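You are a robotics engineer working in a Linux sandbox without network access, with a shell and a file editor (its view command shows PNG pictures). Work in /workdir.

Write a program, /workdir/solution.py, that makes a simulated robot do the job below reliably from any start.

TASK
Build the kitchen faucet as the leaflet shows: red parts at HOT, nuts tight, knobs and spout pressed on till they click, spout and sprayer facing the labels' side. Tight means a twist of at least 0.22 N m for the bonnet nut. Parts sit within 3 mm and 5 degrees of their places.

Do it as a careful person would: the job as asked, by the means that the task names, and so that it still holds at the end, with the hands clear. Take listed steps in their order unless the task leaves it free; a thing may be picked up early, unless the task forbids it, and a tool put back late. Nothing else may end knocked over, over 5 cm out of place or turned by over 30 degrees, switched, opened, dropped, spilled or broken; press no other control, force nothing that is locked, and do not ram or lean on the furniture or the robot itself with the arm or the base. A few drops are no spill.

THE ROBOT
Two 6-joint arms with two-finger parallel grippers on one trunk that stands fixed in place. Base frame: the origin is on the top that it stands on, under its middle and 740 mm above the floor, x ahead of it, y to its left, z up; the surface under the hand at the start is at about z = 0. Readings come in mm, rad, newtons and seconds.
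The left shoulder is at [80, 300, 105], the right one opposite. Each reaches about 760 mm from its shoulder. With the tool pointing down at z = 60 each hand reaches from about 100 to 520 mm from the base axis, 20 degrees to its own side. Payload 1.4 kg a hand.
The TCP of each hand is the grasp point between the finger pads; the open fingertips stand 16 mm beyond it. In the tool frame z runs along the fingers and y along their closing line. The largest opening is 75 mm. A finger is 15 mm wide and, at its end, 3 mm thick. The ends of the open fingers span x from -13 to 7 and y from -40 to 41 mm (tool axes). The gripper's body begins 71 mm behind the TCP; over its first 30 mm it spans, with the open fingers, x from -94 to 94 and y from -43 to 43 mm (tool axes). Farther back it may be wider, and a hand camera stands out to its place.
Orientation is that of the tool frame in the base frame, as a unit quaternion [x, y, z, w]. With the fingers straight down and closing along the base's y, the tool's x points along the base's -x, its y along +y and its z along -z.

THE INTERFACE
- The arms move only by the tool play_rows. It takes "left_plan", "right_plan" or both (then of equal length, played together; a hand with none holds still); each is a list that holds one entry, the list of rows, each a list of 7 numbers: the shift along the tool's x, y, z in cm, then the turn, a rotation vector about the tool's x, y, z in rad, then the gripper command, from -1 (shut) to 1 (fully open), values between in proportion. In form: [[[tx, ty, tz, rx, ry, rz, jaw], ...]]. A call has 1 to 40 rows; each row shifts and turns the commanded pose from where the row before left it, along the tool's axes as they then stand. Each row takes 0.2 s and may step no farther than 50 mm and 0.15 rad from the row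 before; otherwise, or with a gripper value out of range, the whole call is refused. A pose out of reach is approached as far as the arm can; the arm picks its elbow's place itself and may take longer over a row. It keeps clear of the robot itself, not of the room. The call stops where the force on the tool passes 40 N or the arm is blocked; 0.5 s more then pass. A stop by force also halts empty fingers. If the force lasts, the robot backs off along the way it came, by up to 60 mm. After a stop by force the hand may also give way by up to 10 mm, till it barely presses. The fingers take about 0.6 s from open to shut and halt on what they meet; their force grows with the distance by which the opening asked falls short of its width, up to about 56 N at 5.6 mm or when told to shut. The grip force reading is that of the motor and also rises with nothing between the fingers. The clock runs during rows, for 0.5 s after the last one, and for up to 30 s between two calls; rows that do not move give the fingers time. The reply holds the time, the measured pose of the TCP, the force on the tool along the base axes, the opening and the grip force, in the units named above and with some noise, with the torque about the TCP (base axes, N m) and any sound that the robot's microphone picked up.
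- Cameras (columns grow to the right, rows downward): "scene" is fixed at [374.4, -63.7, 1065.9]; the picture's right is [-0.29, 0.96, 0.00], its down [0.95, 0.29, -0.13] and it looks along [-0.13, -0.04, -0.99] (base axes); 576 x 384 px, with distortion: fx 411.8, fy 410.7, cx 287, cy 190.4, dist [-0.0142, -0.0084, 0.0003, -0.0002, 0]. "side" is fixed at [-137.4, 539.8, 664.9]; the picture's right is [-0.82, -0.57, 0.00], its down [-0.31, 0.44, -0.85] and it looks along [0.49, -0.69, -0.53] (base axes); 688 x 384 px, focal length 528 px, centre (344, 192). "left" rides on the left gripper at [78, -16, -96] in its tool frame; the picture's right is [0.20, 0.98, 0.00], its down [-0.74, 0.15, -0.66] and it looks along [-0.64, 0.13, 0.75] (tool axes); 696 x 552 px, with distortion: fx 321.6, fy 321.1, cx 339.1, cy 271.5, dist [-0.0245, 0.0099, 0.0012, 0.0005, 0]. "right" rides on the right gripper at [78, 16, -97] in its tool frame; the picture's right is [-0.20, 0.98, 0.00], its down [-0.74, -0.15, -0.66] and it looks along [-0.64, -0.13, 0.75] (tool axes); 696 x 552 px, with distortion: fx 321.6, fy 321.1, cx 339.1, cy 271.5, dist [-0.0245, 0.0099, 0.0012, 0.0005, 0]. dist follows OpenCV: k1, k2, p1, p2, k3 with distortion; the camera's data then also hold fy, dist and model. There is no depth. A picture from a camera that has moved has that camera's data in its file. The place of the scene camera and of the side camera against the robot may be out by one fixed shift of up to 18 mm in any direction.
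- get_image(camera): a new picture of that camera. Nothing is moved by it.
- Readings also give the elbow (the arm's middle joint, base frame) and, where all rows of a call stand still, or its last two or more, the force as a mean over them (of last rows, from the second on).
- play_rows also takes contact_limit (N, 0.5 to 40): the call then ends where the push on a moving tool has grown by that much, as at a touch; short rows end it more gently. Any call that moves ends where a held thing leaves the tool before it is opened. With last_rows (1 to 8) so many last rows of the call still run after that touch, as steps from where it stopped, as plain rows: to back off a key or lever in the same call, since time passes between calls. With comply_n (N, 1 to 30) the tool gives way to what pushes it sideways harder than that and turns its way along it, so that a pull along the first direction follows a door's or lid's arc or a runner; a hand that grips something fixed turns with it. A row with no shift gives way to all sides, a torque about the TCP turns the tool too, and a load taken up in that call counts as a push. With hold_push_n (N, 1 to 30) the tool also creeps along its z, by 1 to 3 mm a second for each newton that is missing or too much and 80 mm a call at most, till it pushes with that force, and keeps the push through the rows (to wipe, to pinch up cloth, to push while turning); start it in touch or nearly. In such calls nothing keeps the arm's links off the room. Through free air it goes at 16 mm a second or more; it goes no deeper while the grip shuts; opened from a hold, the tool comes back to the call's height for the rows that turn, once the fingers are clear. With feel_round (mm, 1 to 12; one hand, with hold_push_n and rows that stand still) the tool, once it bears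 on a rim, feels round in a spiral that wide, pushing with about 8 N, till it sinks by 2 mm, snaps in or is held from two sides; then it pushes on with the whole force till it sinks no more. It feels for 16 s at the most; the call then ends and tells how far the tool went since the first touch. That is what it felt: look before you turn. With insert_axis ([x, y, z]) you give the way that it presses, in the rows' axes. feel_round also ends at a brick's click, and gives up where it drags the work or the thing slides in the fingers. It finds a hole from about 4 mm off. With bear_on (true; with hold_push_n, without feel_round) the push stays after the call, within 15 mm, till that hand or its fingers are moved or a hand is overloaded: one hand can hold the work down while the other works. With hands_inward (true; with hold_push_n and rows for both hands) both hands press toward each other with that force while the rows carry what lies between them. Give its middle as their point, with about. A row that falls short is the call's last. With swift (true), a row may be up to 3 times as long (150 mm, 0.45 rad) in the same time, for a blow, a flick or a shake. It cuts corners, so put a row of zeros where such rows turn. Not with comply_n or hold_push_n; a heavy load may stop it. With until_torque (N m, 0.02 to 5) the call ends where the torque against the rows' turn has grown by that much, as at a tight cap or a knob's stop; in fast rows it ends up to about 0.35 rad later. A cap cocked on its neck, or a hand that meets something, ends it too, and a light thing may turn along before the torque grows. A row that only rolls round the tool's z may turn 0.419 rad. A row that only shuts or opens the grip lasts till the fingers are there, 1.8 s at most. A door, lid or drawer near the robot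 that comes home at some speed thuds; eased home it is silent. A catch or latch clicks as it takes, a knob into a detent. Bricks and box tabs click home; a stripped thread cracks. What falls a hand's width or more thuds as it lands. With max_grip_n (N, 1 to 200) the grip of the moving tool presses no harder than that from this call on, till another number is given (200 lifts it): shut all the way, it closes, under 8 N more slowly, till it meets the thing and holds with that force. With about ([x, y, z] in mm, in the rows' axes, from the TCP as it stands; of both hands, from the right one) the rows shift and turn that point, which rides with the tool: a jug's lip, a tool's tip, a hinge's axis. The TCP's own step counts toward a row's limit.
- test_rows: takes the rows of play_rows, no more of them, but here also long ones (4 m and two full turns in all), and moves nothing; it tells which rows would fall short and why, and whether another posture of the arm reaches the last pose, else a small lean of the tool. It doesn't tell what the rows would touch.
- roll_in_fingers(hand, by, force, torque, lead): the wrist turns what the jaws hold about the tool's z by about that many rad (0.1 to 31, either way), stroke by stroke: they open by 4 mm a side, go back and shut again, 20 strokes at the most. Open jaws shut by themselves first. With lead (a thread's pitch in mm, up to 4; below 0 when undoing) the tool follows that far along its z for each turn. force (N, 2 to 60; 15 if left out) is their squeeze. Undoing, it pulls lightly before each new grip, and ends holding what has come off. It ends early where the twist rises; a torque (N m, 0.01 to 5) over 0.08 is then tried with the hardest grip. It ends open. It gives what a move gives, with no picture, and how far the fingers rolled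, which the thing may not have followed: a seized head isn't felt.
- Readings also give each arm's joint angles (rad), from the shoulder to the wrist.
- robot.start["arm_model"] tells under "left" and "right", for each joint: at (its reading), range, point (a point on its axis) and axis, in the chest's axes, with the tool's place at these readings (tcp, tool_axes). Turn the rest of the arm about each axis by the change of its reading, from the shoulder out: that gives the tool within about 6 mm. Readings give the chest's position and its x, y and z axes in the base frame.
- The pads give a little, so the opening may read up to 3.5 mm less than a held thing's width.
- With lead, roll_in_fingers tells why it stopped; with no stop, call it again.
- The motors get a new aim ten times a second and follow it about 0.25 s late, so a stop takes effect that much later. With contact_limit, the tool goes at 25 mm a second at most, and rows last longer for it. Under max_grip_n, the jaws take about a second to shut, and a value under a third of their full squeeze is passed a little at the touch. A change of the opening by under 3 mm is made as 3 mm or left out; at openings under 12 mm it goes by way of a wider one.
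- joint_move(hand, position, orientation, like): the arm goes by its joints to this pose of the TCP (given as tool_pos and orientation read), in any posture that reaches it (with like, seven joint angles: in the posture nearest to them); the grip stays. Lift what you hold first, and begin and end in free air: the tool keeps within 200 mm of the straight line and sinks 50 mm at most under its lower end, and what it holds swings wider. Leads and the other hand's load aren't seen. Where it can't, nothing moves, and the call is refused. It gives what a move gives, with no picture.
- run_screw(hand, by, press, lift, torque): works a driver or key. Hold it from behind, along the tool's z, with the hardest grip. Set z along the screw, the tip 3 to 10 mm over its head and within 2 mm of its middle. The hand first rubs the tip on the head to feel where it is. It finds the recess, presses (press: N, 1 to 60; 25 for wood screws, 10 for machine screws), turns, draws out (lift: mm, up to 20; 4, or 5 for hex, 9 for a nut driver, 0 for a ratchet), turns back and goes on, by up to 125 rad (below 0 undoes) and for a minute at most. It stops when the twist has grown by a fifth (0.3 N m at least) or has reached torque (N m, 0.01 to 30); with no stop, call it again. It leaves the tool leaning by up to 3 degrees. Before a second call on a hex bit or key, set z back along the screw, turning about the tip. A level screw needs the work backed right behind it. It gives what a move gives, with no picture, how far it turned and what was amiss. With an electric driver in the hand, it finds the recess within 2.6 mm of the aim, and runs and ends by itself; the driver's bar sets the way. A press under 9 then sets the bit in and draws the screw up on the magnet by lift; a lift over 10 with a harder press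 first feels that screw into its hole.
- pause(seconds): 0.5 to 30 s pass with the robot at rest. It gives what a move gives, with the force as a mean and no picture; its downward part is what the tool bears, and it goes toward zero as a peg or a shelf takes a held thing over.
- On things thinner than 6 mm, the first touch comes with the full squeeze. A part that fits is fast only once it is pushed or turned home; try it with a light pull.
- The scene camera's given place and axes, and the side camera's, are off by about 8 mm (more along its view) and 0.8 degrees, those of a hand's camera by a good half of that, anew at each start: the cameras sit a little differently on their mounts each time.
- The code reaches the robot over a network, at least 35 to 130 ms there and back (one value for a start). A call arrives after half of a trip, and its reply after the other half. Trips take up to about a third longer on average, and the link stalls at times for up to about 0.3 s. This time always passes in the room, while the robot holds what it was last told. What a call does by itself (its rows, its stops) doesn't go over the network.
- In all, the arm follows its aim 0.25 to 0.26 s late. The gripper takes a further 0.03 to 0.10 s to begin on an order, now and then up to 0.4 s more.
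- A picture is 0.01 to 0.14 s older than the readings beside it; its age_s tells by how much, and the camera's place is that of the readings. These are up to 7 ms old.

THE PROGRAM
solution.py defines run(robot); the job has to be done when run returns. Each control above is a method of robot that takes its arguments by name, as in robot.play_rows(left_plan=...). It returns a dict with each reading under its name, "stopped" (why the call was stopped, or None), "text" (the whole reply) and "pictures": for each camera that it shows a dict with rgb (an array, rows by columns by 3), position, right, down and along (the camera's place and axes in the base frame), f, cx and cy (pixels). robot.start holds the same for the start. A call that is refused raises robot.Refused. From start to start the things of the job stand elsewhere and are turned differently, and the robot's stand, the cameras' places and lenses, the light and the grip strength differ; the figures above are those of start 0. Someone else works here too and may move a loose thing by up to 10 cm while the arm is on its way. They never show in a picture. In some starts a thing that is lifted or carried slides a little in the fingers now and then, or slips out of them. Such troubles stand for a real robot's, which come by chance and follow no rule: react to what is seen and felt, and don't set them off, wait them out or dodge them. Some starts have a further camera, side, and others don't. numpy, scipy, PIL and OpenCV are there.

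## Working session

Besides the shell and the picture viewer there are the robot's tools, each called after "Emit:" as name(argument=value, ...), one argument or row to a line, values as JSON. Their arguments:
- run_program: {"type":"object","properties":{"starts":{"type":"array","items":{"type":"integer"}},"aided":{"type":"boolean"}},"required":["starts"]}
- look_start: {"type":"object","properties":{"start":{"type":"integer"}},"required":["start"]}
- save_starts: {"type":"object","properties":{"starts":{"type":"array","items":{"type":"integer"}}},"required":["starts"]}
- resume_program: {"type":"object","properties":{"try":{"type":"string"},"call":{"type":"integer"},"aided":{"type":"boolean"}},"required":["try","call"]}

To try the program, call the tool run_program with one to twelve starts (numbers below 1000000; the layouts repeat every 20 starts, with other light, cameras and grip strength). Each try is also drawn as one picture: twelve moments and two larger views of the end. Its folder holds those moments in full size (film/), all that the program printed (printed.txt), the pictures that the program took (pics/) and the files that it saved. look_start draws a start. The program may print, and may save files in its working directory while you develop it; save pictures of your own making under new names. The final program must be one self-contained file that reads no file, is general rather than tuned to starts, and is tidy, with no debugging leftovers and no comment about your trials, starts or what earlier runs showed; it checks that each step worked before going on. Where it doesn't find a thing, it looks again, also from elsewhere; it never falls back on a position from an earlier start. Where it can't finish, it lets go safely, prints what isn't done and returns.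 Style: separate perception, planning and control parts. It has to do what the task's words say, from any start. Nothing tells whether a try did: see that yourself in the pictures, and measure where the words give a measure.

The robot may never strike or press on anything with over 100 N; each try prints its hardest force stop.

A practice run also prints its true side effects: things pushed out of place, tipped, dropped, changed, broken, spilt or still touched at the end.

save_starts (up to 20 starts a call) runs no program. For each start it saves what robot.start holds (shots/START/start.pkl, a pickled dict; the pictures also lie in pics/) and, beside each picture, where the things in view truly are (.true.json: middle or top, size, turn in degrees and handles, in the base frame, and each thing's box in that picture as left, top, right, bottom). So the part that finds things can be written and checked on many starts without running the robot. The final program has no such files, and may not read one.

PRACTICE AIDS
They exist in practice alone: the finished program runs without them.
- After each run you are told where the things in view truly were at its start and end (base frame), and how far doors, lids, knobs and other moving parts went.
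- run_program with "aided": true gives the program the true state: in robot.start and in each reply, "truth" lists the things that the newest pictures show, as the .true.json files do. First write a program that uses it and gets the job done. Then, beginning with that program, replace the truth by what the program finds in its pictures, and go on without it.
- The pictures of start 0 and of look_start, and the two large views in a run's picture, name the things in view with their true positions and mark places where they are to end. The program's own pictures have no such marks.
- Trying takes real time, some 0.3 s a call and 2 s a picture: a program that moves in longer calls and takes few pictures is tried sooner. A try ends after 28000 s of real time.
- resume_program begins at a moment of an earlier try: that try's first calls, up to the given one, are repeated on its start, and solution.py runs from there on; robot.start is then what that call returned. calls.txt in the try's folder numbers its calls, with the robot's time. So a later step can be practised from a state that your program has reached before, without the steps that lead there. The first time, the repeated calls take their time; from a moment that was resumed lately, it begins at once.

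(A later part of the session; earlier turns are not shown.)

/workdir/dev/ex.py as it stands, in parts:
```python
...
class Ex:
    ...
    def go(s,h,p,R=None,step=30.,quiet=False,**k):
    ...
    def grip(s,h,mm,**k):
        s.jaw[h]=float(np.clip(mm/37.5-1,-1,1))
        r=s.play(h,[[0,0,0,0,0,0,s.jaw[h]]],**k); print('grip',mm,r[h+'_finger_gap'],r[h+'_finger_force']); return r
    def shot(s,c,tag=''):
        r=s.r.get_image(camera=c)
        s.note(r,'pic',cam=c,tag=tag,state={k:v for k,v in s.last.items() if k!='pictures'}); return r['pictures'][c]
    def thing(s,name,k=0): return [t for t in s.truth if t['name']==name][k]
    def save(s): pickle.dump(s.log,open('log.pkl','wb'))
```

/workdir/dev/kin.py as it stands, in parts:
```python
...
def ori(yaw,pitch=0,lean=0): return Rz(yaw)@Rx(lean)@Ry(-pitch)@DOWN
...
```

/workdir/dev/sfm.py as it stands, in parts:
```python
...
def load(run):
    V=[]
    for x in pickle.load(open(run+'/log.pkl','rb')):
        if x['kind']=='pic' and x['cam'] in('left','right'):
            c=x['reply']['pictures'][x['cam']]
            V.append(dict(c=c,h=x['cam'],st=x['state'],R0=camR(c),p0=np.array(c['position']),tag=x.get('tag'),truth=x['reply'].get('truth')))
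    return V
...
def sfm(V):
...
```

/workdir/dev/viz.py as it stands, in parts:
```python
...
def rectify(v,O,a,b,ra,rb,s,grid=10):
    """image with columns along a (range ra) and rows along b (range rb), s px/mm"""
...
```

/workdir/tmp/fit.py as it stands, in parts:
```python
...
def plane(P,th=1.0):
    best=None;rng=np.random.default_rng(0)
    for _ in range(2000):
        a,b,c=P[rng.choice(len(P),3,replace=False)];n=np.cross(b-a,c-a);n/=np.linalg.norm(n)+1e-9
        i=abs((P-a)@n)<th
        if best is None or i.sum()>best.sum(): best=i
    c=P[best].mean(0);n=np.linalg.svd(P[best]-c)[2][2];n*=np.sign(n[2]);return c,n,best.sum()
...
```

View /workdir/tmp/a.png

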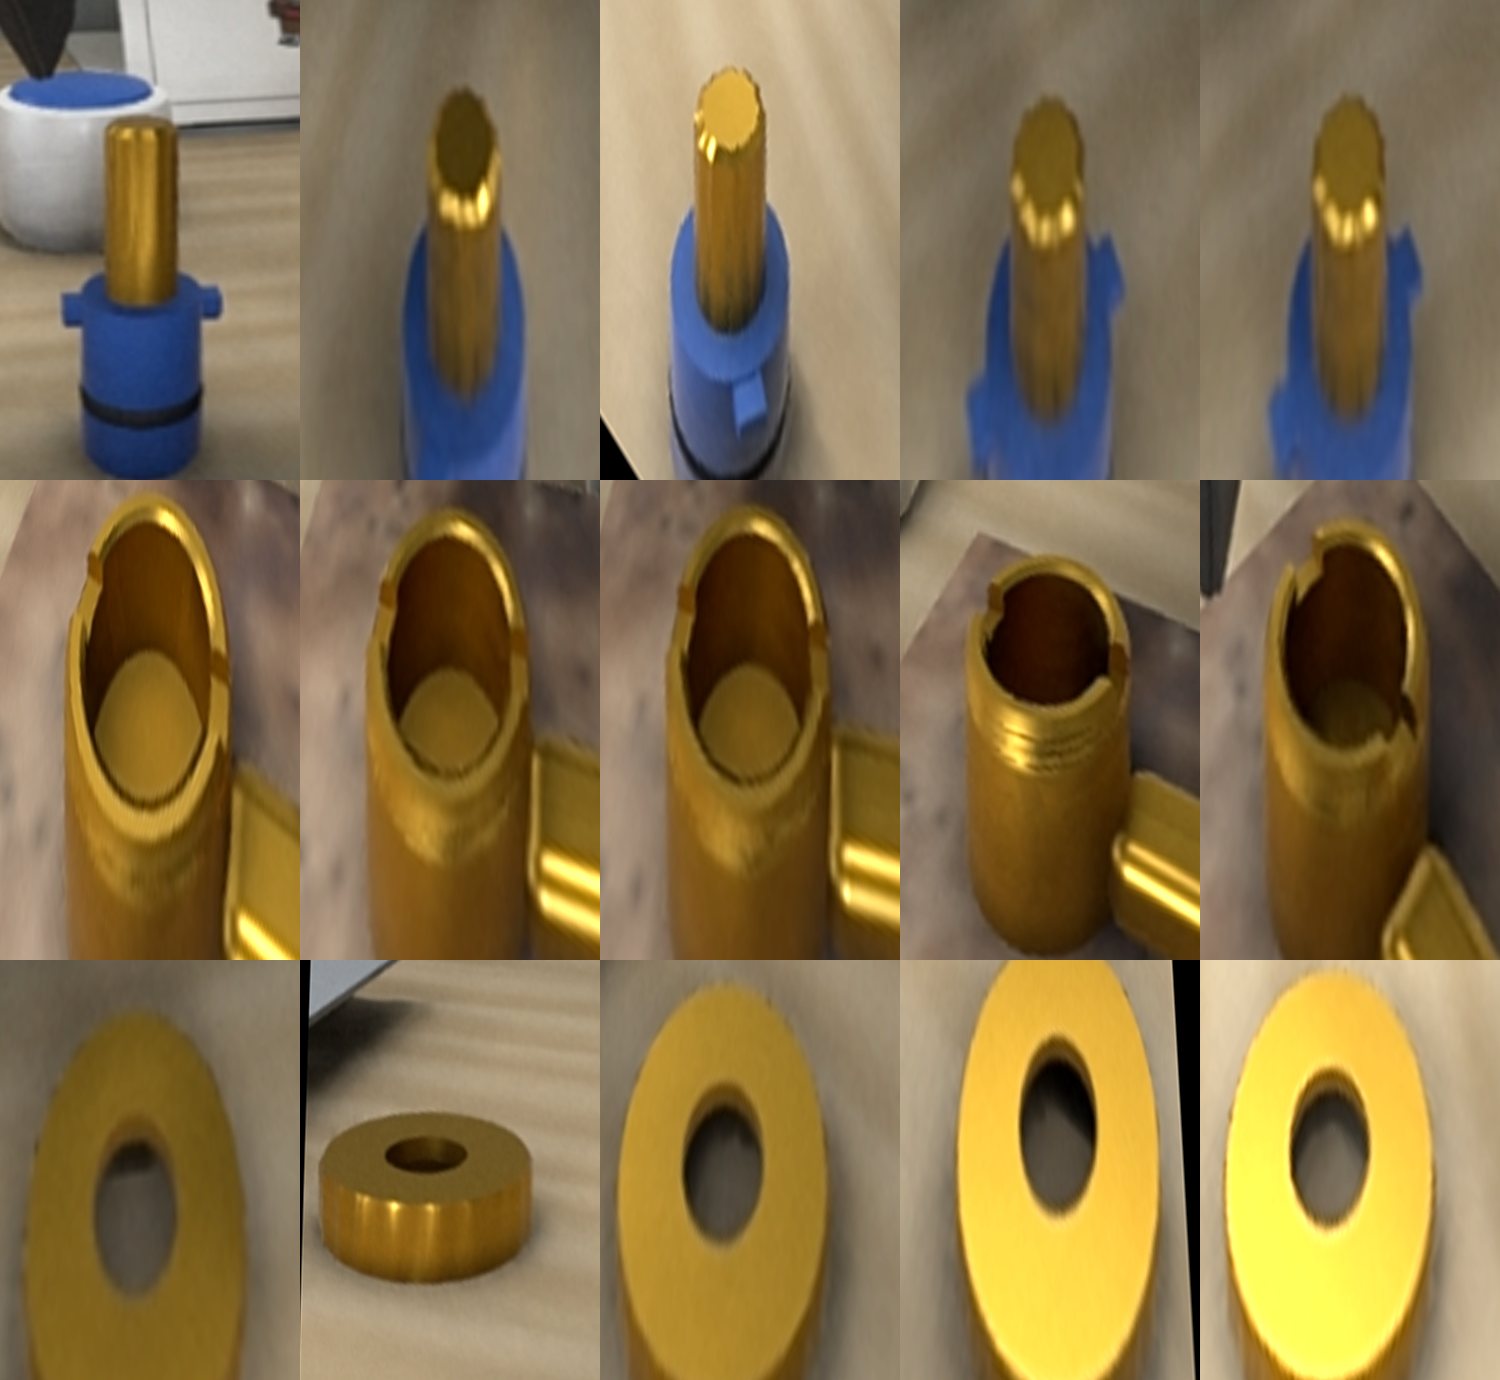

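```bash
cd /workdir
cat > tmp/m.py <<'EOF'
import sys;sys.path.insert(0,'dev')
from viz import *;import pickle
from sfm import load
V=load('runs/004_start0')
out=[]
for h in ('right','left'):
    a=np.mean([v['c']['rgb'][...,::-1] for v in V if v['h']==h],0)
    a=np.clip((a-20)*2.8,0,255).astype('u1')[190:,60:640]
    a=cv2.resize(a,None,fx=2.5,fy=2.5,interpolation=cv2.INTER_CUBIC)
    for u in range(100,640,50):
        cv2.putText(a,str(u),(int((u-60+.5)*2.5)-10,12),0,0.45,(0,0,255))
        for w in range(200,552,50):
            cv2.circle(a,(int((u-60+.5)*2.5),int((w-190+.5)*2.5)),2,(0,0,255),-1);cv2.putText(a,str(w),(0,int((w-190)*2.5)+4),0,0.45,(0,0,255))
    out.append(a)
cv2.imwrite('tmp/a.png',np.vstack(out))
EOF
python3 tmp/m.py
```

```text
(no output)
```

View /workdir/tmp/a.png

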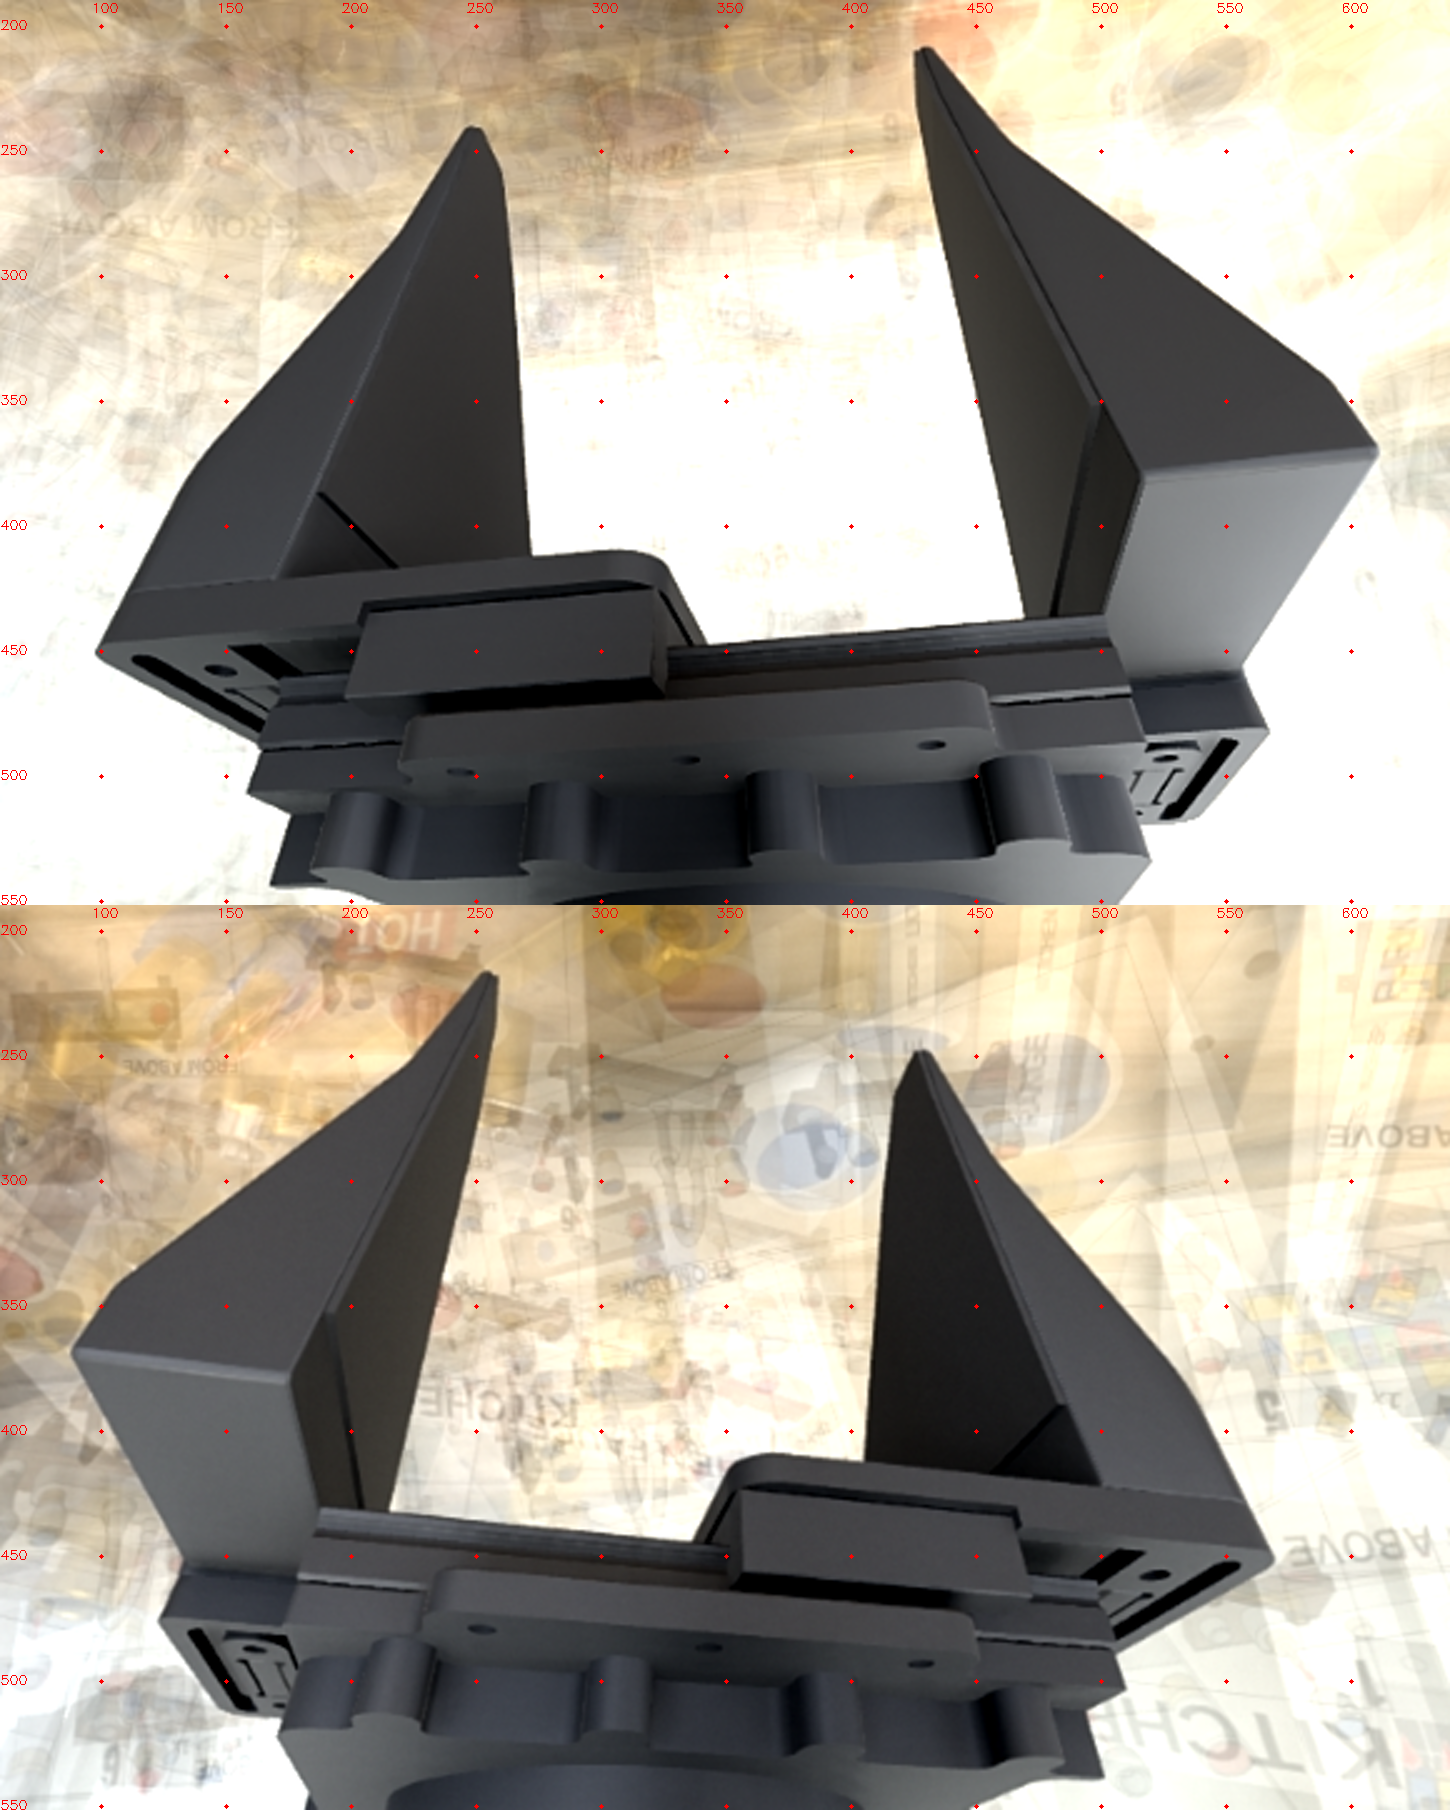

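```bash
cd /workdir; cat > solution.py <<'EOF'
import sys; sys.path.insert(0,'/workdir/dev')
from ex import *
def run(robot):
    e=Ex(robot)
    try: body(e)
    finally: e.save()
def settle(e,h,p,R):
    e.go(h,p,R); e.go(h,p,R,quiet=True)
def body(e):
    r,l='right','left'
    e.go(r,[380,-240,150],ori(0,5))
    e.go(r,[430,-200,170],ori(0,25))
    for g in (75,60,45,30,15,0,75):
        e.grip(r,g); e.shot(r,f'gap{g}')
    e.go(l,[300,290,170],ori(-20,20))
    e.go(l,[280,130,170],ori(-80,45))
    for y in (0,45,90):
        e.go(r,[300,-90,140],ori(y,0)); e.shot(l,f'grip{y}')
    e.go(r,[300,-90,140],ori(-45,0)); e.shot(l,f'grip-45')
    e.go(r,[300,-90,140],ori(0,0))
    # parts shown to the left camera
    for name,z,w,yaw in (('bonnet nut',14,55,55),('blue knob',24,70,45),('blue cartridge',45,40,45),('spout ring',14,66,0)):
        t=e.thing(name); x,y,_=t['centre']
        if name=='bonnet nut': t=[t for t in e.truth if t['name']==name and t['centre'][0]<300][0]; x,y,_=t['centre']
        e.go(l,[280,260,170],ori(-60,45))
        pit=20 if name!='spout ring' else 0
        R=ori(yaw,pit)
        e.grip(r,w)
        e.go(r,[x,y,120],R); settle(e,r,[x,y,z+45],R); e.shot(r,name+' above')
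        settle(e,r,[x,y,z],R); e.shot(r,name+' at')
        e.grip(r,0,max_grip_n=30); e.shot(r,name+' held')
        e.go(r,[x,y,130],R); e.shot(r,name+' lifted')
        e.go(r,[300,-80,160],ori(45,20))
        e.go(r,[330,-20,230],ori(70,75))
        e.go(l,[330,70,230],ori(-80,60)); e.shot(l,name+' under')
        e.go(r,[330,-20,230],ori(70,100)); e.shot(l,name+' under2')
        e.go(r,[330,-20,230],ori(30,45)); e.shot(l,name+' under3')
        e.go(l,[280,260,170],ori(-60,45))
        e.go(r,[300,-80,160],ori(45,20))
        e.go(r,[x,y,120],R); settle(e,r,[x,y,z+1],R); e.grip(r,w); e.go(r,[x,y,130],R)
EOF
```

```text
(no output)
```

Emit:
run_program(
  starts=[0],
  aided=true,
)

```text
start 0: the program ran to its end; ended at 164 s after 139 calls; force stops 0; side effects: none; picture: runs/005_start0/film.png
truly, at the start (base frame, mm): deck plate middle [219.0, -155.0, 13.0], turned 130.0 degrees; red cartridge middle [63.0, -55.0, 27.0], turned 13.0 degrees; blue cartridge middle [349.0, 22.0, 27.0], turned -97.0 degrees; spout ring middle [233.0, -355.0, 8.0], turned -36.0 degrees; side sprayer middle [457.0, -458.0, 60.0], turned 77.0 degrees; bonnet nut middle [249.0, 62.0, 6.0], turned -86.0 degrees; red knob middle [441.0, -144.0, 19.0], turned -178.0 degrees; bonnet nut middle [363.0, 127.0, 6.0], turned -76.0 degrees; blue knob middle [452.0, 14.0, 19.0], turned 61.0 degrees; spout middle [352.0, -420.0, 101.0], turned 162.0 degrees; panel cover middle [345.0, 245.0, 30.0], turned -180.0 degrees; cover rest middle [345.0, 245.0, 9.0], turned -90.0 degrees; faucet leaflet middle [615.0, -228.0, 133.0], turned -91.0 degrees; parts holder middle [281.0, -461.0, 15.0], turned -108.0 degrees; panel leaflet middle [614.0, 520.0, 133.0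], turned -90.0 degrees
truly, at the end (base frame, mm): deck plate middle [219.0, -155.0, 13.0], turned 130.0 degrees; red cartridge middle [63.0, -55.0, 27.0], turned 13.0 degrees; blue cartridge middle [349.0, 22.0, 27.0], turned -99.0 degrees; spout ring middle [222.0, -356.0, 8.0], turned -35.0 degrees; side sprayer middle [457.0, -458.0, 60.0], turned 77.0 degrees; bonnet nut middle [250.0, 65.0, 6.0], turned -84.0 degrees; red knob middle [441.0, -144.0, 19.0], turned -178.0 degrees; bonnet nut middle [363.0, 127.0, 6.0], turned -76.0 degrees; blue knob middle [453.0, 14.0, 19.0], turned 58.0 degrees; spout middle [360.0, -422.0, 100.0], turned 155.0 degrees; parts holder middle [281.0, -457.0, 15.0], turned -111.0 degrees; panel cover middle [345.0, 245.0, 30.0], turned -180.0 degrees; cover rest middle [345.0, 245.0, 9.0], turned -90.0 degrees; faucet leaflet middle [615.0, -228.0, 133.0], turned -91.0 degrees; panel leaflet middle [614.0, 520.0, 133.0], turned -90.0 degrees
[-0.8, -0.3, 1.0] gap 40.3
grip 0 18.5 27.8
right [349.  22. 130.] err [ -0.8  -3.1 -11.9] [-1.19  0.95 -0.11] F [-1.0, -0.7, -1.9] gap 18.5
right [300. -80. 160.] err [3.1 3.5 4. ] [ 0.83 -0.77  0.36] F [1.3, 2.4, 1.0] gap 18.5
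right [330. -20. 230.] err [-2.  -0.4  0.2] [-0.41  0.36 -0.31] F [1.0, 0.1, 1.5] gap 18.5
left [330.  70. 230.] err [-1.4  3.5 -5.5] [0.72 0.39 0.31] F [-1.4, 1.6, -1.9] gap 75.0
right [330. -20. 230.] err [-1.2  0.4  3.3] [ 0.39 -0.55  0.3 ] F [1.0, 1.7, 0.4] gap 18.5
right [330. -20. 230.] err [-0.8 -3.3 -3.1] [0.14 0.36 0.33] F [-1.5, -2.4, -1.6] gap 18.5
left [280. 260. 170.] err [ 4.4 -5.6  3.2] [-0.44 -0.56 -0.64] F [2.1, 0.1, 1.6] gap 75.0
right [300. -80. 160.] err [0.8 2.8 3.8] [ 0.72 -0.74 -0.53] F [-1.0, -0.8, -0.5] gap 18.5
right [349.  22. 120.] err [-1.1 -2.6 -4.3] [-0.16  0.72  0.29] F [-1.9, -2.8, -1.4] gap 18.5
right [349.  22.  46.] err [-0.2  2.4  4.9] [ 0.01 -0.21  0.13] F [0.5, 0.7, 0.8] gap 18.5
grip 40 40.3 0.0
right [349.  22. 130.] err [-1.1 -1.9 -9.7] [-0.92  0.55  0.02] F [-0.4, -2.1, -1.8] gap 40.3
left [280. 260. 170.] err [-0.3  1.1 -0.6] [-0.09 -0.02 -0.02] F [1.1, 0.2, 0.6] gap 75.0
grip 66 66.4 0.1
right [ 233. -355.  120.] err [3.1 2.2 2.3] [ 0.57 -1.15 -0.34] F [0.9, 0.5, 1.5] gap 66.4
right [ 233. -355.   59.] err [-1.6  0.9  1. ] [0.46 0.   0.  ] F [1.1, 0.6, 1.3] gap 66.4
right [ 233. -355.   14.] err [ 6.4 -2.7  2.9] [-0.46 -1.15  0.34] F [0.8, -0.7, 10.1] gap 66.4
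grip 0 42.4 27.6
right [ 233. -355.  130.] err [-7.7  1.4 -9.4] [0.34 2.98 0.  ] F [-0.3, -0.7, -0.7] gap 42.2
right [300. -80. 160.] err [-2.8 -1.3 -1.3] [-0.66  0.44 -0.43] F [-1.8, -0.9, -2.4] gap 42.2
right [330. -20. 230.] err [ 4.8  2.  -0.5] [-0.53 -0.07  0.27] F [0.9, 1.6, 0.8] gap 42.2
left [330.  70. 230.] err [-3.7  2.7 -4.7] [0.75 0.85 0.61] F [-1.4, 0.6, -1.1] gap 75.0
right [330. -20. 230.] err [-0.6  1.5  4.4] [ 0.54 -0.64  0.37] F [-0.3, 0.9, 1.4] gap 42.2
right [330. -20. 230.] err [-2.6 -3.8 -3. ] [0.15 0.25 0.07] F [-0.7, -2.6, -1.5] gap 42.2
left [280. 260. 170.] err [ 6.5 -2.9  2. ] [-0.76 -0.68 -0.73] F [1.6, 1.2, 1.9] gap 75.0
right [300. -80. 160.] err [3.3 3.5 5.6] [ 0.45 -1.12 -0.25] F [-0.4, -0.1, 0.7] gap 42.2
right [ 233. -355.  120.] err [ 3.3 -0.6  1. ] [-0.57  0.    0.11] F [0.6, -0.8, 0.6] gap 42.2
right [ 233. -355.   15.] err [-4.  -1.6  1.8] [-0.34  0.46  0.  ] F [1.0, -1.6, 8.4] gap 42.2
grip 66 66.1 0.2
right [ 233. -355.  130.] err [ 0.2  1.7 -8.4] [0.11 0.34 0.  ] F [0.3, 0.0, -0.8] gap 66.1
```

```bash
cd /workdir; cat > dev/tags.py <<'EOF'
import sys,pickle,re,cv2,numpy as np
# tags.py run regex cols scale x0 y0 x1 y1 gain
run,rx,cols,sc=sys.argv[1],sys.argv[2],int(sys.argv[3]),float(sys.argv[4])
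box=[int(a) for a in sys.argv[5:9]] or [0,0,696,552]; gain=float(sys.argv[9]) if len(sys.argv)>9 else 1.2
ims=[]
for x in pickle.load(open(run+'/log.pkl','rb')):
    if x['kind']=='pic' and re.search(rx,x['tag']):
        i=x['reply']['pictures'][x['cam']]['rgb'][box[1]:box[3],box[0]:box[2],::-1]
        if x['cam'] in('left','right'): i=i[::-1,::-1]
        i=cv2.resize(cv2.convertScaleAbs(i,alpha=gain),None,fx=sc,fy=sc,interpolation=cv2.INTER_CUBIC if sc>1 else cv2.INTER_AREA)
        cv2.putText(i,x['tag'],(4,14),0,0.5,(0,255,255),1);ims.append(i)
H=max(i.shape[0] for i in ims);W=max(i.shape[1] for i in ims)
ims=[cv2.copyMakeBorder(i,0,H-i.shape[0],0,W-i.shape[1],0) for i in ims]
while len(ims)%cols: ims.append(np.zeros_like(ims[0]))
cv2.imwrite('/workdir/tmp/a.png',np.vstack([np.hstack(ims[k:k+cols]) for k in range(0,len(ims),cols)]))
EOF
grep -A1 -B1 '^grip 0' runs/005_start0/printed.txt; python3 dev/tags.py runs/005_start0 'under|lifted' 4 1.2 180 170 500 430
```

```text
grip 15 14.9 0.1
grip 0 0.0 42.6
grip 75 74.8 0.1
--
right [249.  62.  14.] err [0.5 0.7 4.5] [ 0.23 -0.01  0.08] F [-0.4, 0.3, 5.2] gap 54.6
grip 0 33.6 27.4
right [249.  62. 130.] err [  0.   -2.7 -18.4] [-2.3   0.65 -0.14] F [0.4, -1.5, -1.5] gap 33.6
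--
right [452.  14.  24.] err [1.3 1.3 1. ] [ 0.17 -0.51 -0.1 ] F [2.1, 1.7, 0.6] gap 69.5
grip 0 45.8 26.8
right [452.  14. 130.] err [-1.  -3.5  5. ] [ 0.24 -0.48  0.13] F [-2.7, -1.9, -2.2] gap 45.8
--
right [349.  22.  45.] err [ 2.1  1.  12.4] [ 1.17 -1.09 -0.11] F [-0.8, -0.3, 1.0] gap 40.3
grip 0 18.5 27.8
right [349.  22. 130.] err [ -0.8  -3.1 -11.9] [-1.19  0.95 -0.11] F [-1.0, -0.7, -1.9] gap 18.5
--
right [ 233. -355.   14.] err [ 6.4 -2.7  2.9] [-0.46 -1.15  0.34] F [0.8, -0.7, 10.1] gap 66.4
grip 0 42.4 27.6
right [ 233. -355.  130.] err [-7.7  1.4 -9.4] [0.34 2.98 0.  ] F [-0.3, -0.7, -0.7] gap 42.2
```

View /workdir/tmp/a.png

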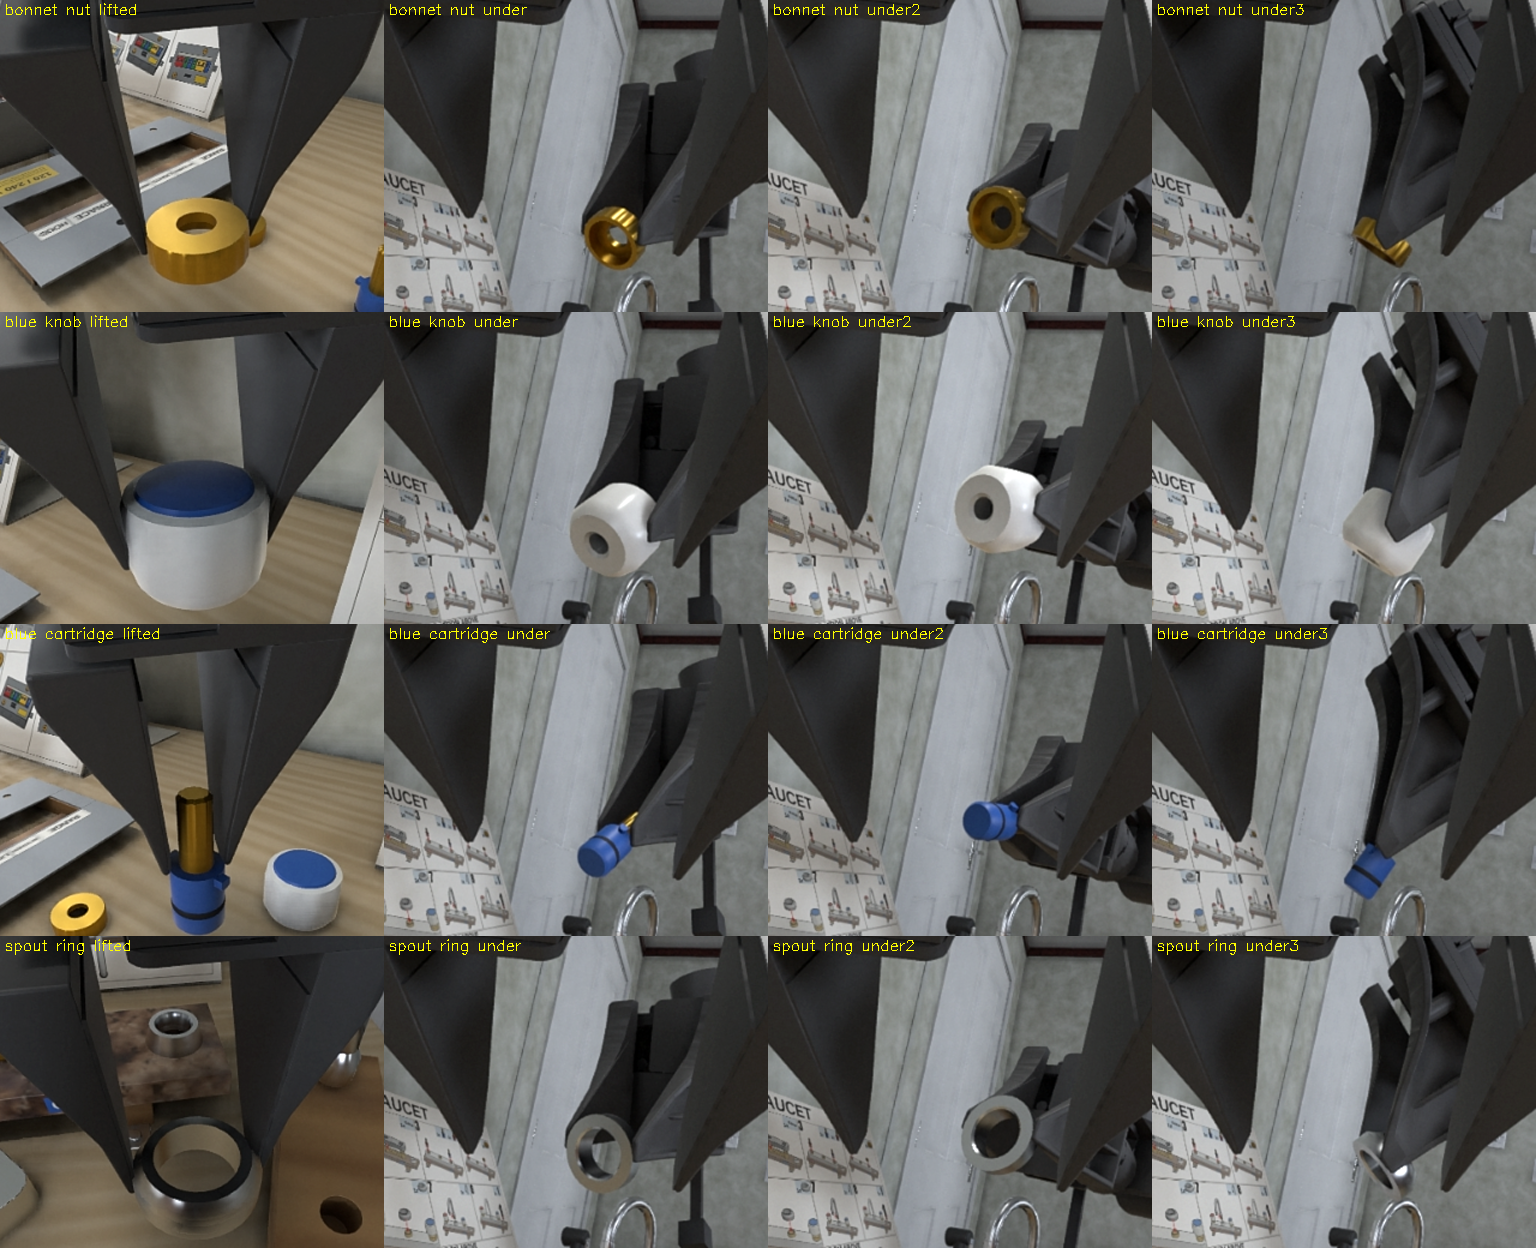

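```bash
cd /workdir; python3 dev/tags.py runs/005_start0 '^grip' 2 1.1 0 0 696 552 1.8
```

```text
(no output)
```

View /workdir/tmp/a.png

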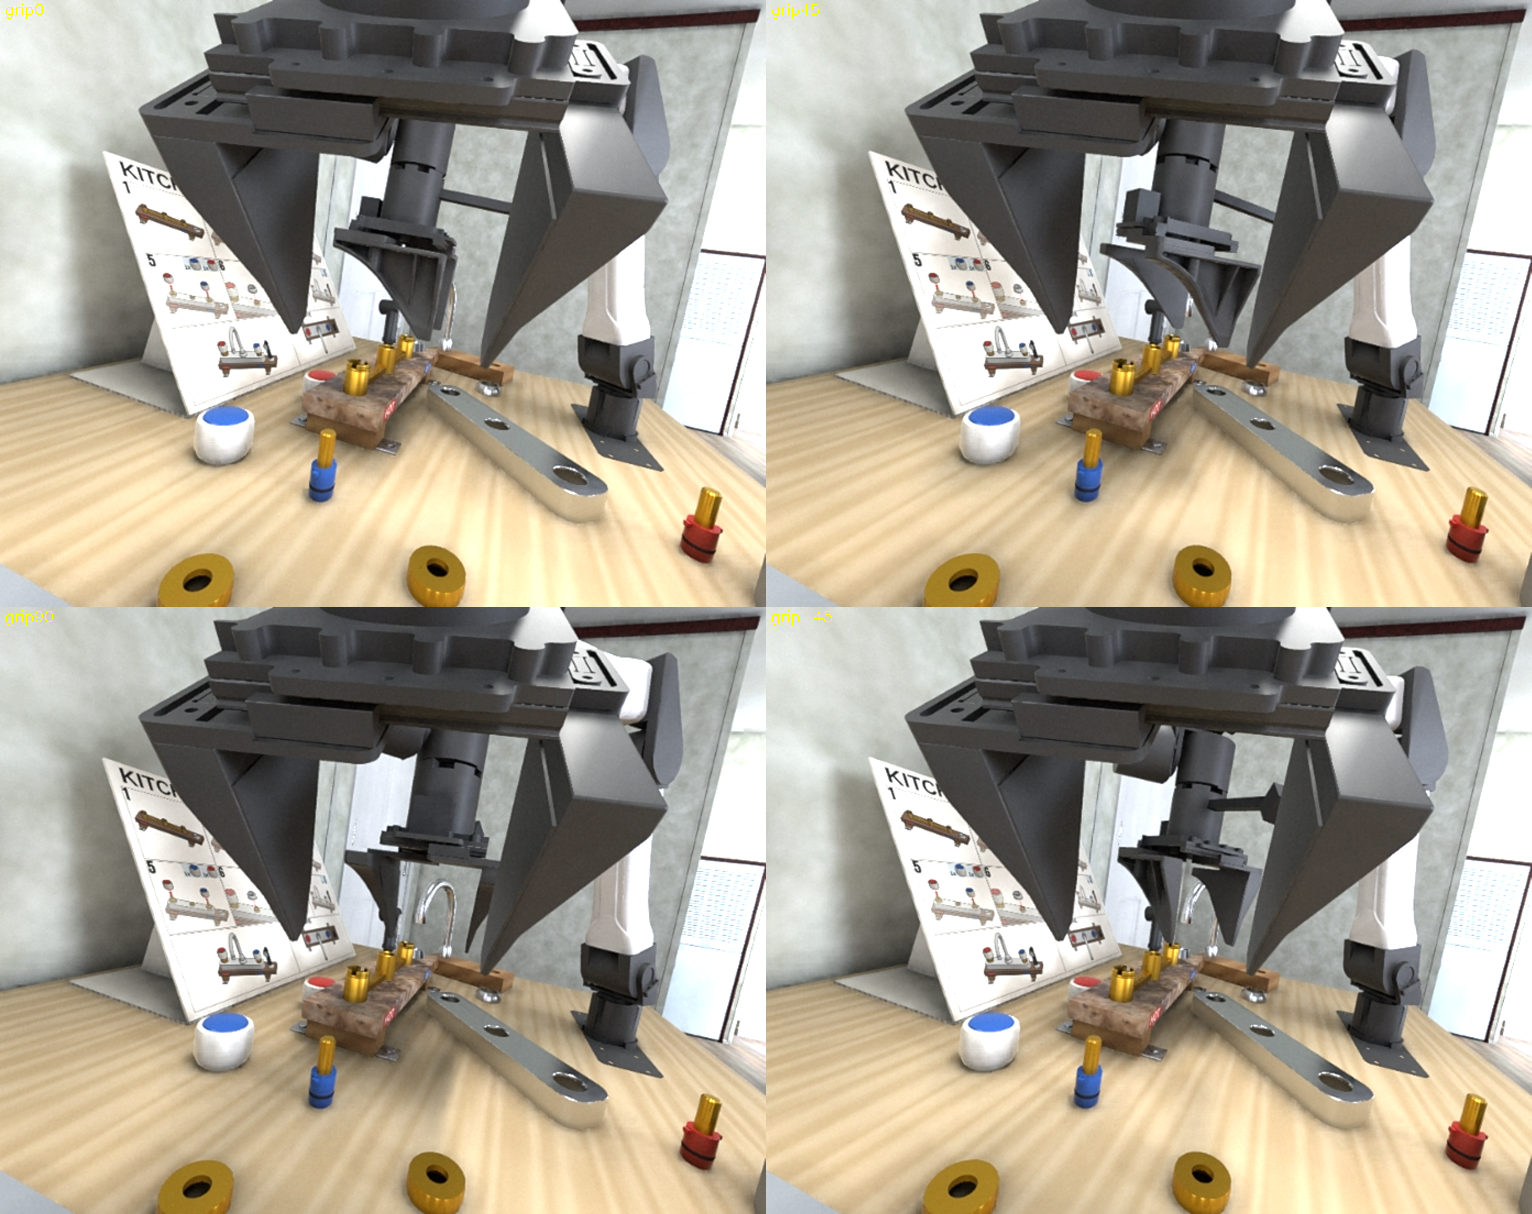

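```bash
cd /workdir; mkdir -p src; cat > src/00_head.py <<'EOF'
"""Builds the kitchen faucet with a two-armed robot.

Sections: geometry, the models of the kit and the robot, perception, planning, control, the job.
Lengths are in mm and angles in rad; a pose is a 4 x 4 matrix.
"""
import cv2
import numpy as np
from scipy import ndimage
from scipy.spatial.transform import Rotation

EOF
cat > src/10_geometry.py <<'EOF'

# ======================================================================================
# Geometry
# ======================================================================================

DEG = np.pi / 180
UP = np.array([0.0, 0.0, 1.0])


def pose(position=(0, 0, 0), rotation=None):
    out = np.eye(4)
    out[:3, 3] = position
    if rotation is not None:
        out[:3, :3] = rotation
    return out


def turn(vector):
    return cv2.Rodrigues(np.asarray(vector, float))[0]


def turn_vector(rotation):
    return Rotation.from_matrix(rotation).as_rotvec()


def shift(x=0.0, y=0.0, z=0.0):
    return pose((x, y, z))


def spin(x=0.0, y=0.0, z=0.0):
    return pose(rotation=turn((x, y, z)))


def nudge(vector):
    """The pose of a shift (three numbers) and a turn (three more)."""
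    return pose(vector[:3], turn(vector[3:6]))


def nudged(frame, vector):
    """The frame shifted and turned about its own origin, along its parent's axes."""
    return pose(frame[:3, 3] + vector[:3], turn(vector[3:6]) @ frame[:3, :3])


def difference(a, b):
    """The vector v for which nudged(b, v) is a."""
    return np.r_[a[:3, 3] - b[:3, 3], turn_vector(a[:3, :3] @ b[:3, :3].T)]


def inverse(frame):
    return pose(-frame[:3, :3].T @ frame[:3, 3], frame[:3, :3].T)


def carry(frame, points):
    return points @ frame[:3, :3].T + frame[:3, 3]


def unit(vectors):
    return vectors / np.maximum(np.linalg.norm(vectors, axis=-1, keepdims=True), 1e-9)


def wrap(angle, period=2 * np.pi):
    return (angle + period / 2) % period - period / 2


def heading(frame):
    return np.arctan2(frame[1, 0], frame[0, 0])


def tilt(frame):
    return np.arccos(np.clip(frame[2, 2], -1, 1))


def along(a, b, spacing):
    """Evenly spaced points between a and b, with their direction."""
    a, b = np.asarray(a, float), np.asarray(b, float)
    count = max(1, round(np.linalg.norm(b - a) / spacing))
    share = (np.arange(count)[:, None] + 0.5) / count
    return a + share * (b - a), np.tile(unit(b - a), (count, 1))

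EOF
cat > src/30_view.py <<'EOF'

# ======================================================================================
# Perception: pictures and the fitting of outlines
# ======================================================================================

CONTRAST = np.array([[0.33, 0.34, 0.33], [1.1, -1.1, 0.0], [0.45, 0.45, -0.9]], np.float32)


def stated_pose(picture):
    u, _, v = np.linalg.svd(np.array([picture["right"], picture["down"], picture["along"]], float).T)
    return pose(picture["position"], u @ v)


def sample(image, pixels):
    """Bilinear lookup at an array of (column, row) places."""
    flat = np.asarray(pixels, np.float32).reshape(-1, 2)
    count = len(flat)
    grid = np.resize(flat, (max(1, -(-count // 512)), 512, 2))
    values = cv2.remap(image, grid, None, cv2.INTER_LINEAR, borderMode=cv2.BORDER_REPLICATE)
    return values.reshape((-1,) + image.shape[2:])[:count].reshape(pixels.shape[:-1] + image.shape[2:])


class View:
    """One picture, with the pose of its camera."""

    def __init__(self, picture, camera):
        self.camera = camera
        self.rgb = cv2.GaussianBlur(picture["rgb"].astype(np.float32), (0, 0), 0.6)
        self.size = np.array(self.rgb.shape[1::-1])
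        self.focal = np.array([picture["f"], picture.get("fy", picture["f"])], float)
        self.centre = np.array([picture["cx"], picture["cy"]], float)
        self.distortion = np.array(picture.get("dist", np.zeros(5)), float)

    def pixels(self, local):
        """Where points given in the camera's frame show in the picture."""
        xy = np.clip(local[..., :2] / np.maximum(local[..., 2:], 5.0), -2, 2)
        x, y = xy[..., 0], xy[..., 1]
        k1, k2, p1, p2, _ = self.distortion
        r2 = x * x + y * y
        gain = 1 + r2 * (k1 + k2 * r2)
        bent = np.stack([x * gain + 2 * p1 * x * y + p2 * (r2 + 2 * x * x),
                         y * gain + 2 * p2 * x * y + p1 * (r2 + 2 * y * y)], -1)
        return bent * self.focal + self.centre

    def project(self, points):
        return self.pixels(carry(inverse(self.camera), points))

    def rays(self, pixels):
        matrix = np.array([[self.focal[0], 0, self.centre[0]], [0, self.focal[1], self.centre[1]], [0, 0, 1]])
        xy = cv2.undistortPoints(np.asarray(pixels, float).reshape(-1, 1, 2), matrix, self.distortion)[:, 0]
        return np.c_[xy, np.ones(len(xy))] @ self.camera[:3, :3].T

    def on_level(self, pixels, height):
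        """Where the pixels' rays meet a level plane."""
        rays, eye = self.rays(pixels), self.camera[:3, 3]
        return eye + rays * ((height - eye[2]) / np.minimum(rays[:, 2], -1e-3))[:, None]

    def inside(self, pixels, border=3):
        return np.all((pixels >= border) & (pixels <= self.size - 1 - border), axis=-1)

    def normals(self, local, directions):
        step = unit(self.pixels(local + 0.2 * directions) - self.pixels(local))
        return np.stack([-step[..., 1], step[..., 0]], -1)

    def edges(self, pixels, normals, window):
        """For each pixel the likeliest edge along its normal: the offset to it and its contrast."""
        steps = np.arange(-window - 1.5, window + 1.51, 0.5)
        sideways = normals[:, None, None, ::-1] * [1, -1] * np.array([-1.0, 0.0, 1.0])[:, None]
        places = pixels[:, None, None] + steps[:, None, None] * normals[:, None, None] + sideways
        profile = sample(self.rgb, places).mean(2) @ CONTRAST.T
        slope = np.linalg.norm(profile[:, 2:] - profile[:, :-2], axis=2)
        level = profile[:, :, 0].mean(1, keepdims=True) + 15
        left, middle, right = slope[:, :-2], slope[:, 1:-1], slope[:, 2:]
        peak = (middle > left) & (middle >= right)
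        merit = peak * np.sqrt(middle) * np.exp(-0.5 * (steps[2:-2] / window) ** 2 * 2)
        at = np.arange(len(pixels)), merit.argmax(1)
        bend = np.minimum(left[at] - 2 * middle[at] + right[at], -1e-6)
        offset = steps[2:-2][at[1]] + 0.25 * np.clip((left[at] - right[at]) / bend, -1, 1)
        return offset, peak[at] * middle[at] / level[:, 0]

EOF
cat > build.py <<'EOF'
import glob,sys
src=''.join(open(f).read() for f in sorted(glob.glob('/workdir/src/*.py'))).rstrip()+'\n'
open('/workdir/dev/lib.py','w').write(src)
if len(sys.argv)>1 and sys.argv[1]=='final': open('/workdir/solution.py','w').write(src)
EOF
python3 build.py
cat > tmp/grip.py <<'EOF'
import sys;sys.path.insert(0,'dev')
from lib import *
import pickle,glob
from scipy.optimize import least_squares
from scipy.sparse import lil_matrix
np.set_printoptions(precision=2,suppress=True,linewidth=200)
u,_,v=np.linalg.svd(np.array([[-0.203,0.979,0],[-0.739,-0.1535,-0.656],[-0.642,-0.133,0.755]]).T)
NOM=pose((78,17,-96),u@v)
M=np.diag([1,-1,1,1.]);MC=np.diag([-1,1,1,1.])
def nom(h): return NOM if h=='right' else M@NOM@MC
G=[(x['state']['right_finger_gap'],View(x['reply']['pictures']['right'],NOM)) for x in pickle.load(open('runs/005_start0/log.pkl','rb')) if x['kind']=='pic' and x['tag'].startswith('gap')]
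v0=G[0][1]
# pixel, guessed |y| offset from pad face, side
PX=[((248,240),0,-1),((260,258),0,-1),((272,411),0,-1),((245,243),2,-1),((218,285),6,-1),((137,376),22,-1),((112,427),24,-1),((97,450),24,-1),((165,487),24,-1),
    ((427,209),0,1),((426,227),0,1),((469,437),0,1),((433,209),2,1),((463,247),6,1),((590,340),22,1),((611,370),24,1),((556,456),24,1),((566,481),24,1),((537,517),24,1)]
SEG=[(0,1),(1,2),(3,4),(4,5),(5,6),(6,7),(7,8),(9,10),(10,11),(12,13),(13,14),(14,15),(15,16),(17,18)]
side=np.array([p[2] for p in PX])
P=[]
for px,dy,s in PX:
    r=v0.rays(np.array([px]))[0];P.append(NOM[:3,3]+r*((s*(37.5+dy)-17)/r[1]))
P=np.array(P);P[:,1]-=side*37.5
print(P)
# track the corners through the openings to get their depths
g0=np.clip(v0.rgb.mean(2)*2.5,0,255).astype('u1')
for k,(px,dy,s) in enumerate(PX):
    r=v0.rays(np.array([px]))[0];best=[]
    for d in np.arange(30,170,1.):
        X=NOM[:3,3]+r*d;c=0
        t=cv2.getRectSubPix(v0.rgb.mean(2)<70*1.0 and 0 or v0.rgb.mean(2),(15,15),px) if False else np.minimum(cv2.getRectSubPix(v0.rgb.mean(2),(17,17),px),85)
        for gap,vw in G[1:3]:
            q=vw.project(X+[0,s*(gap-75)/2,0]);w=np.minimum(cv2.getRectSubPix(vw.rgb.mean(2),(17,17),tuple(q)),85)
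            c+=np.mean((w-t)**2)
        best.append((c,d,X))
    c,d,X=min(best,key=lambda a:a[0]);print(k,round(c),d,X-[0,s*37.5,0])
EOF
python3 tmp/grip.py
```

```text
[[  7.6    0.    16.75]
 [ -5.09   0.    19.92]
 [-45.97   0.   -32.94]
 [  6.23  -2.    16.98]
 [  7.19  -6.    -9.65]
 [  6.19 -22.   -44.7 ]
 [  3.82 -24.   -58.5 ]
 [  4.71 -24.   -64.65]
 [-26.69 -24.   -64.54]
 [  9.32   0.    13.57]
 [ -1.46   0.    17.1 ]
 [-44.47   0.   -50.16]
 [  9.71   2.    12.22]
 [  9.57   6.   -13.01]
 [ 10.57  22.   -52.93]
 [  7.23  24.   -58.61]
 [-42.84  24.   -58.6 ]
 [-44.08  24.   -65.11]
 [-88.64  24.   -65.14]]
0 234 137.0 [ 7.9   0.23 16.27]
1 35 149.0 [-5.58 -0.32 20.61]
2 57 140.0 [-51.07  -2.24 -30.35]
3 198 137.0 [ 7.21 -1.23 15.43]
4 105 120.0 [ 6.42 -6.66 -8.71]
5 255 97.0 [  4.7  -23.59 -43.63]
6 50 87.0 [  3.3  -24.55 -58.24]
7 50 83.0 [  3.07 -25.76 -63.95]
8 1150 45.0 [ 31.55  19.67 -82.04]
9 28 130.0 [ 6.05  0.98 18.79]
10 110 135.0 [-2.25  0.2  18.22]
11 608 138.0 [-74.91   5.1  -38.76]
12 61 129.0 [ 6.12  3.18 17.91]
13 82 109.0 [ 5.63  7.52 -8.23]
14 61 75.0 [  5.92  24.93 -49.96]
15 311 70.0 [  4.88  25.48 -57.37]
16 175 106.0 [-50.2   26.71 -56.32]
17 86 102.0 [-51.99  26.88 -63.11]
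18 1390 169.0 [-148.41   39.96  -54.08]
```

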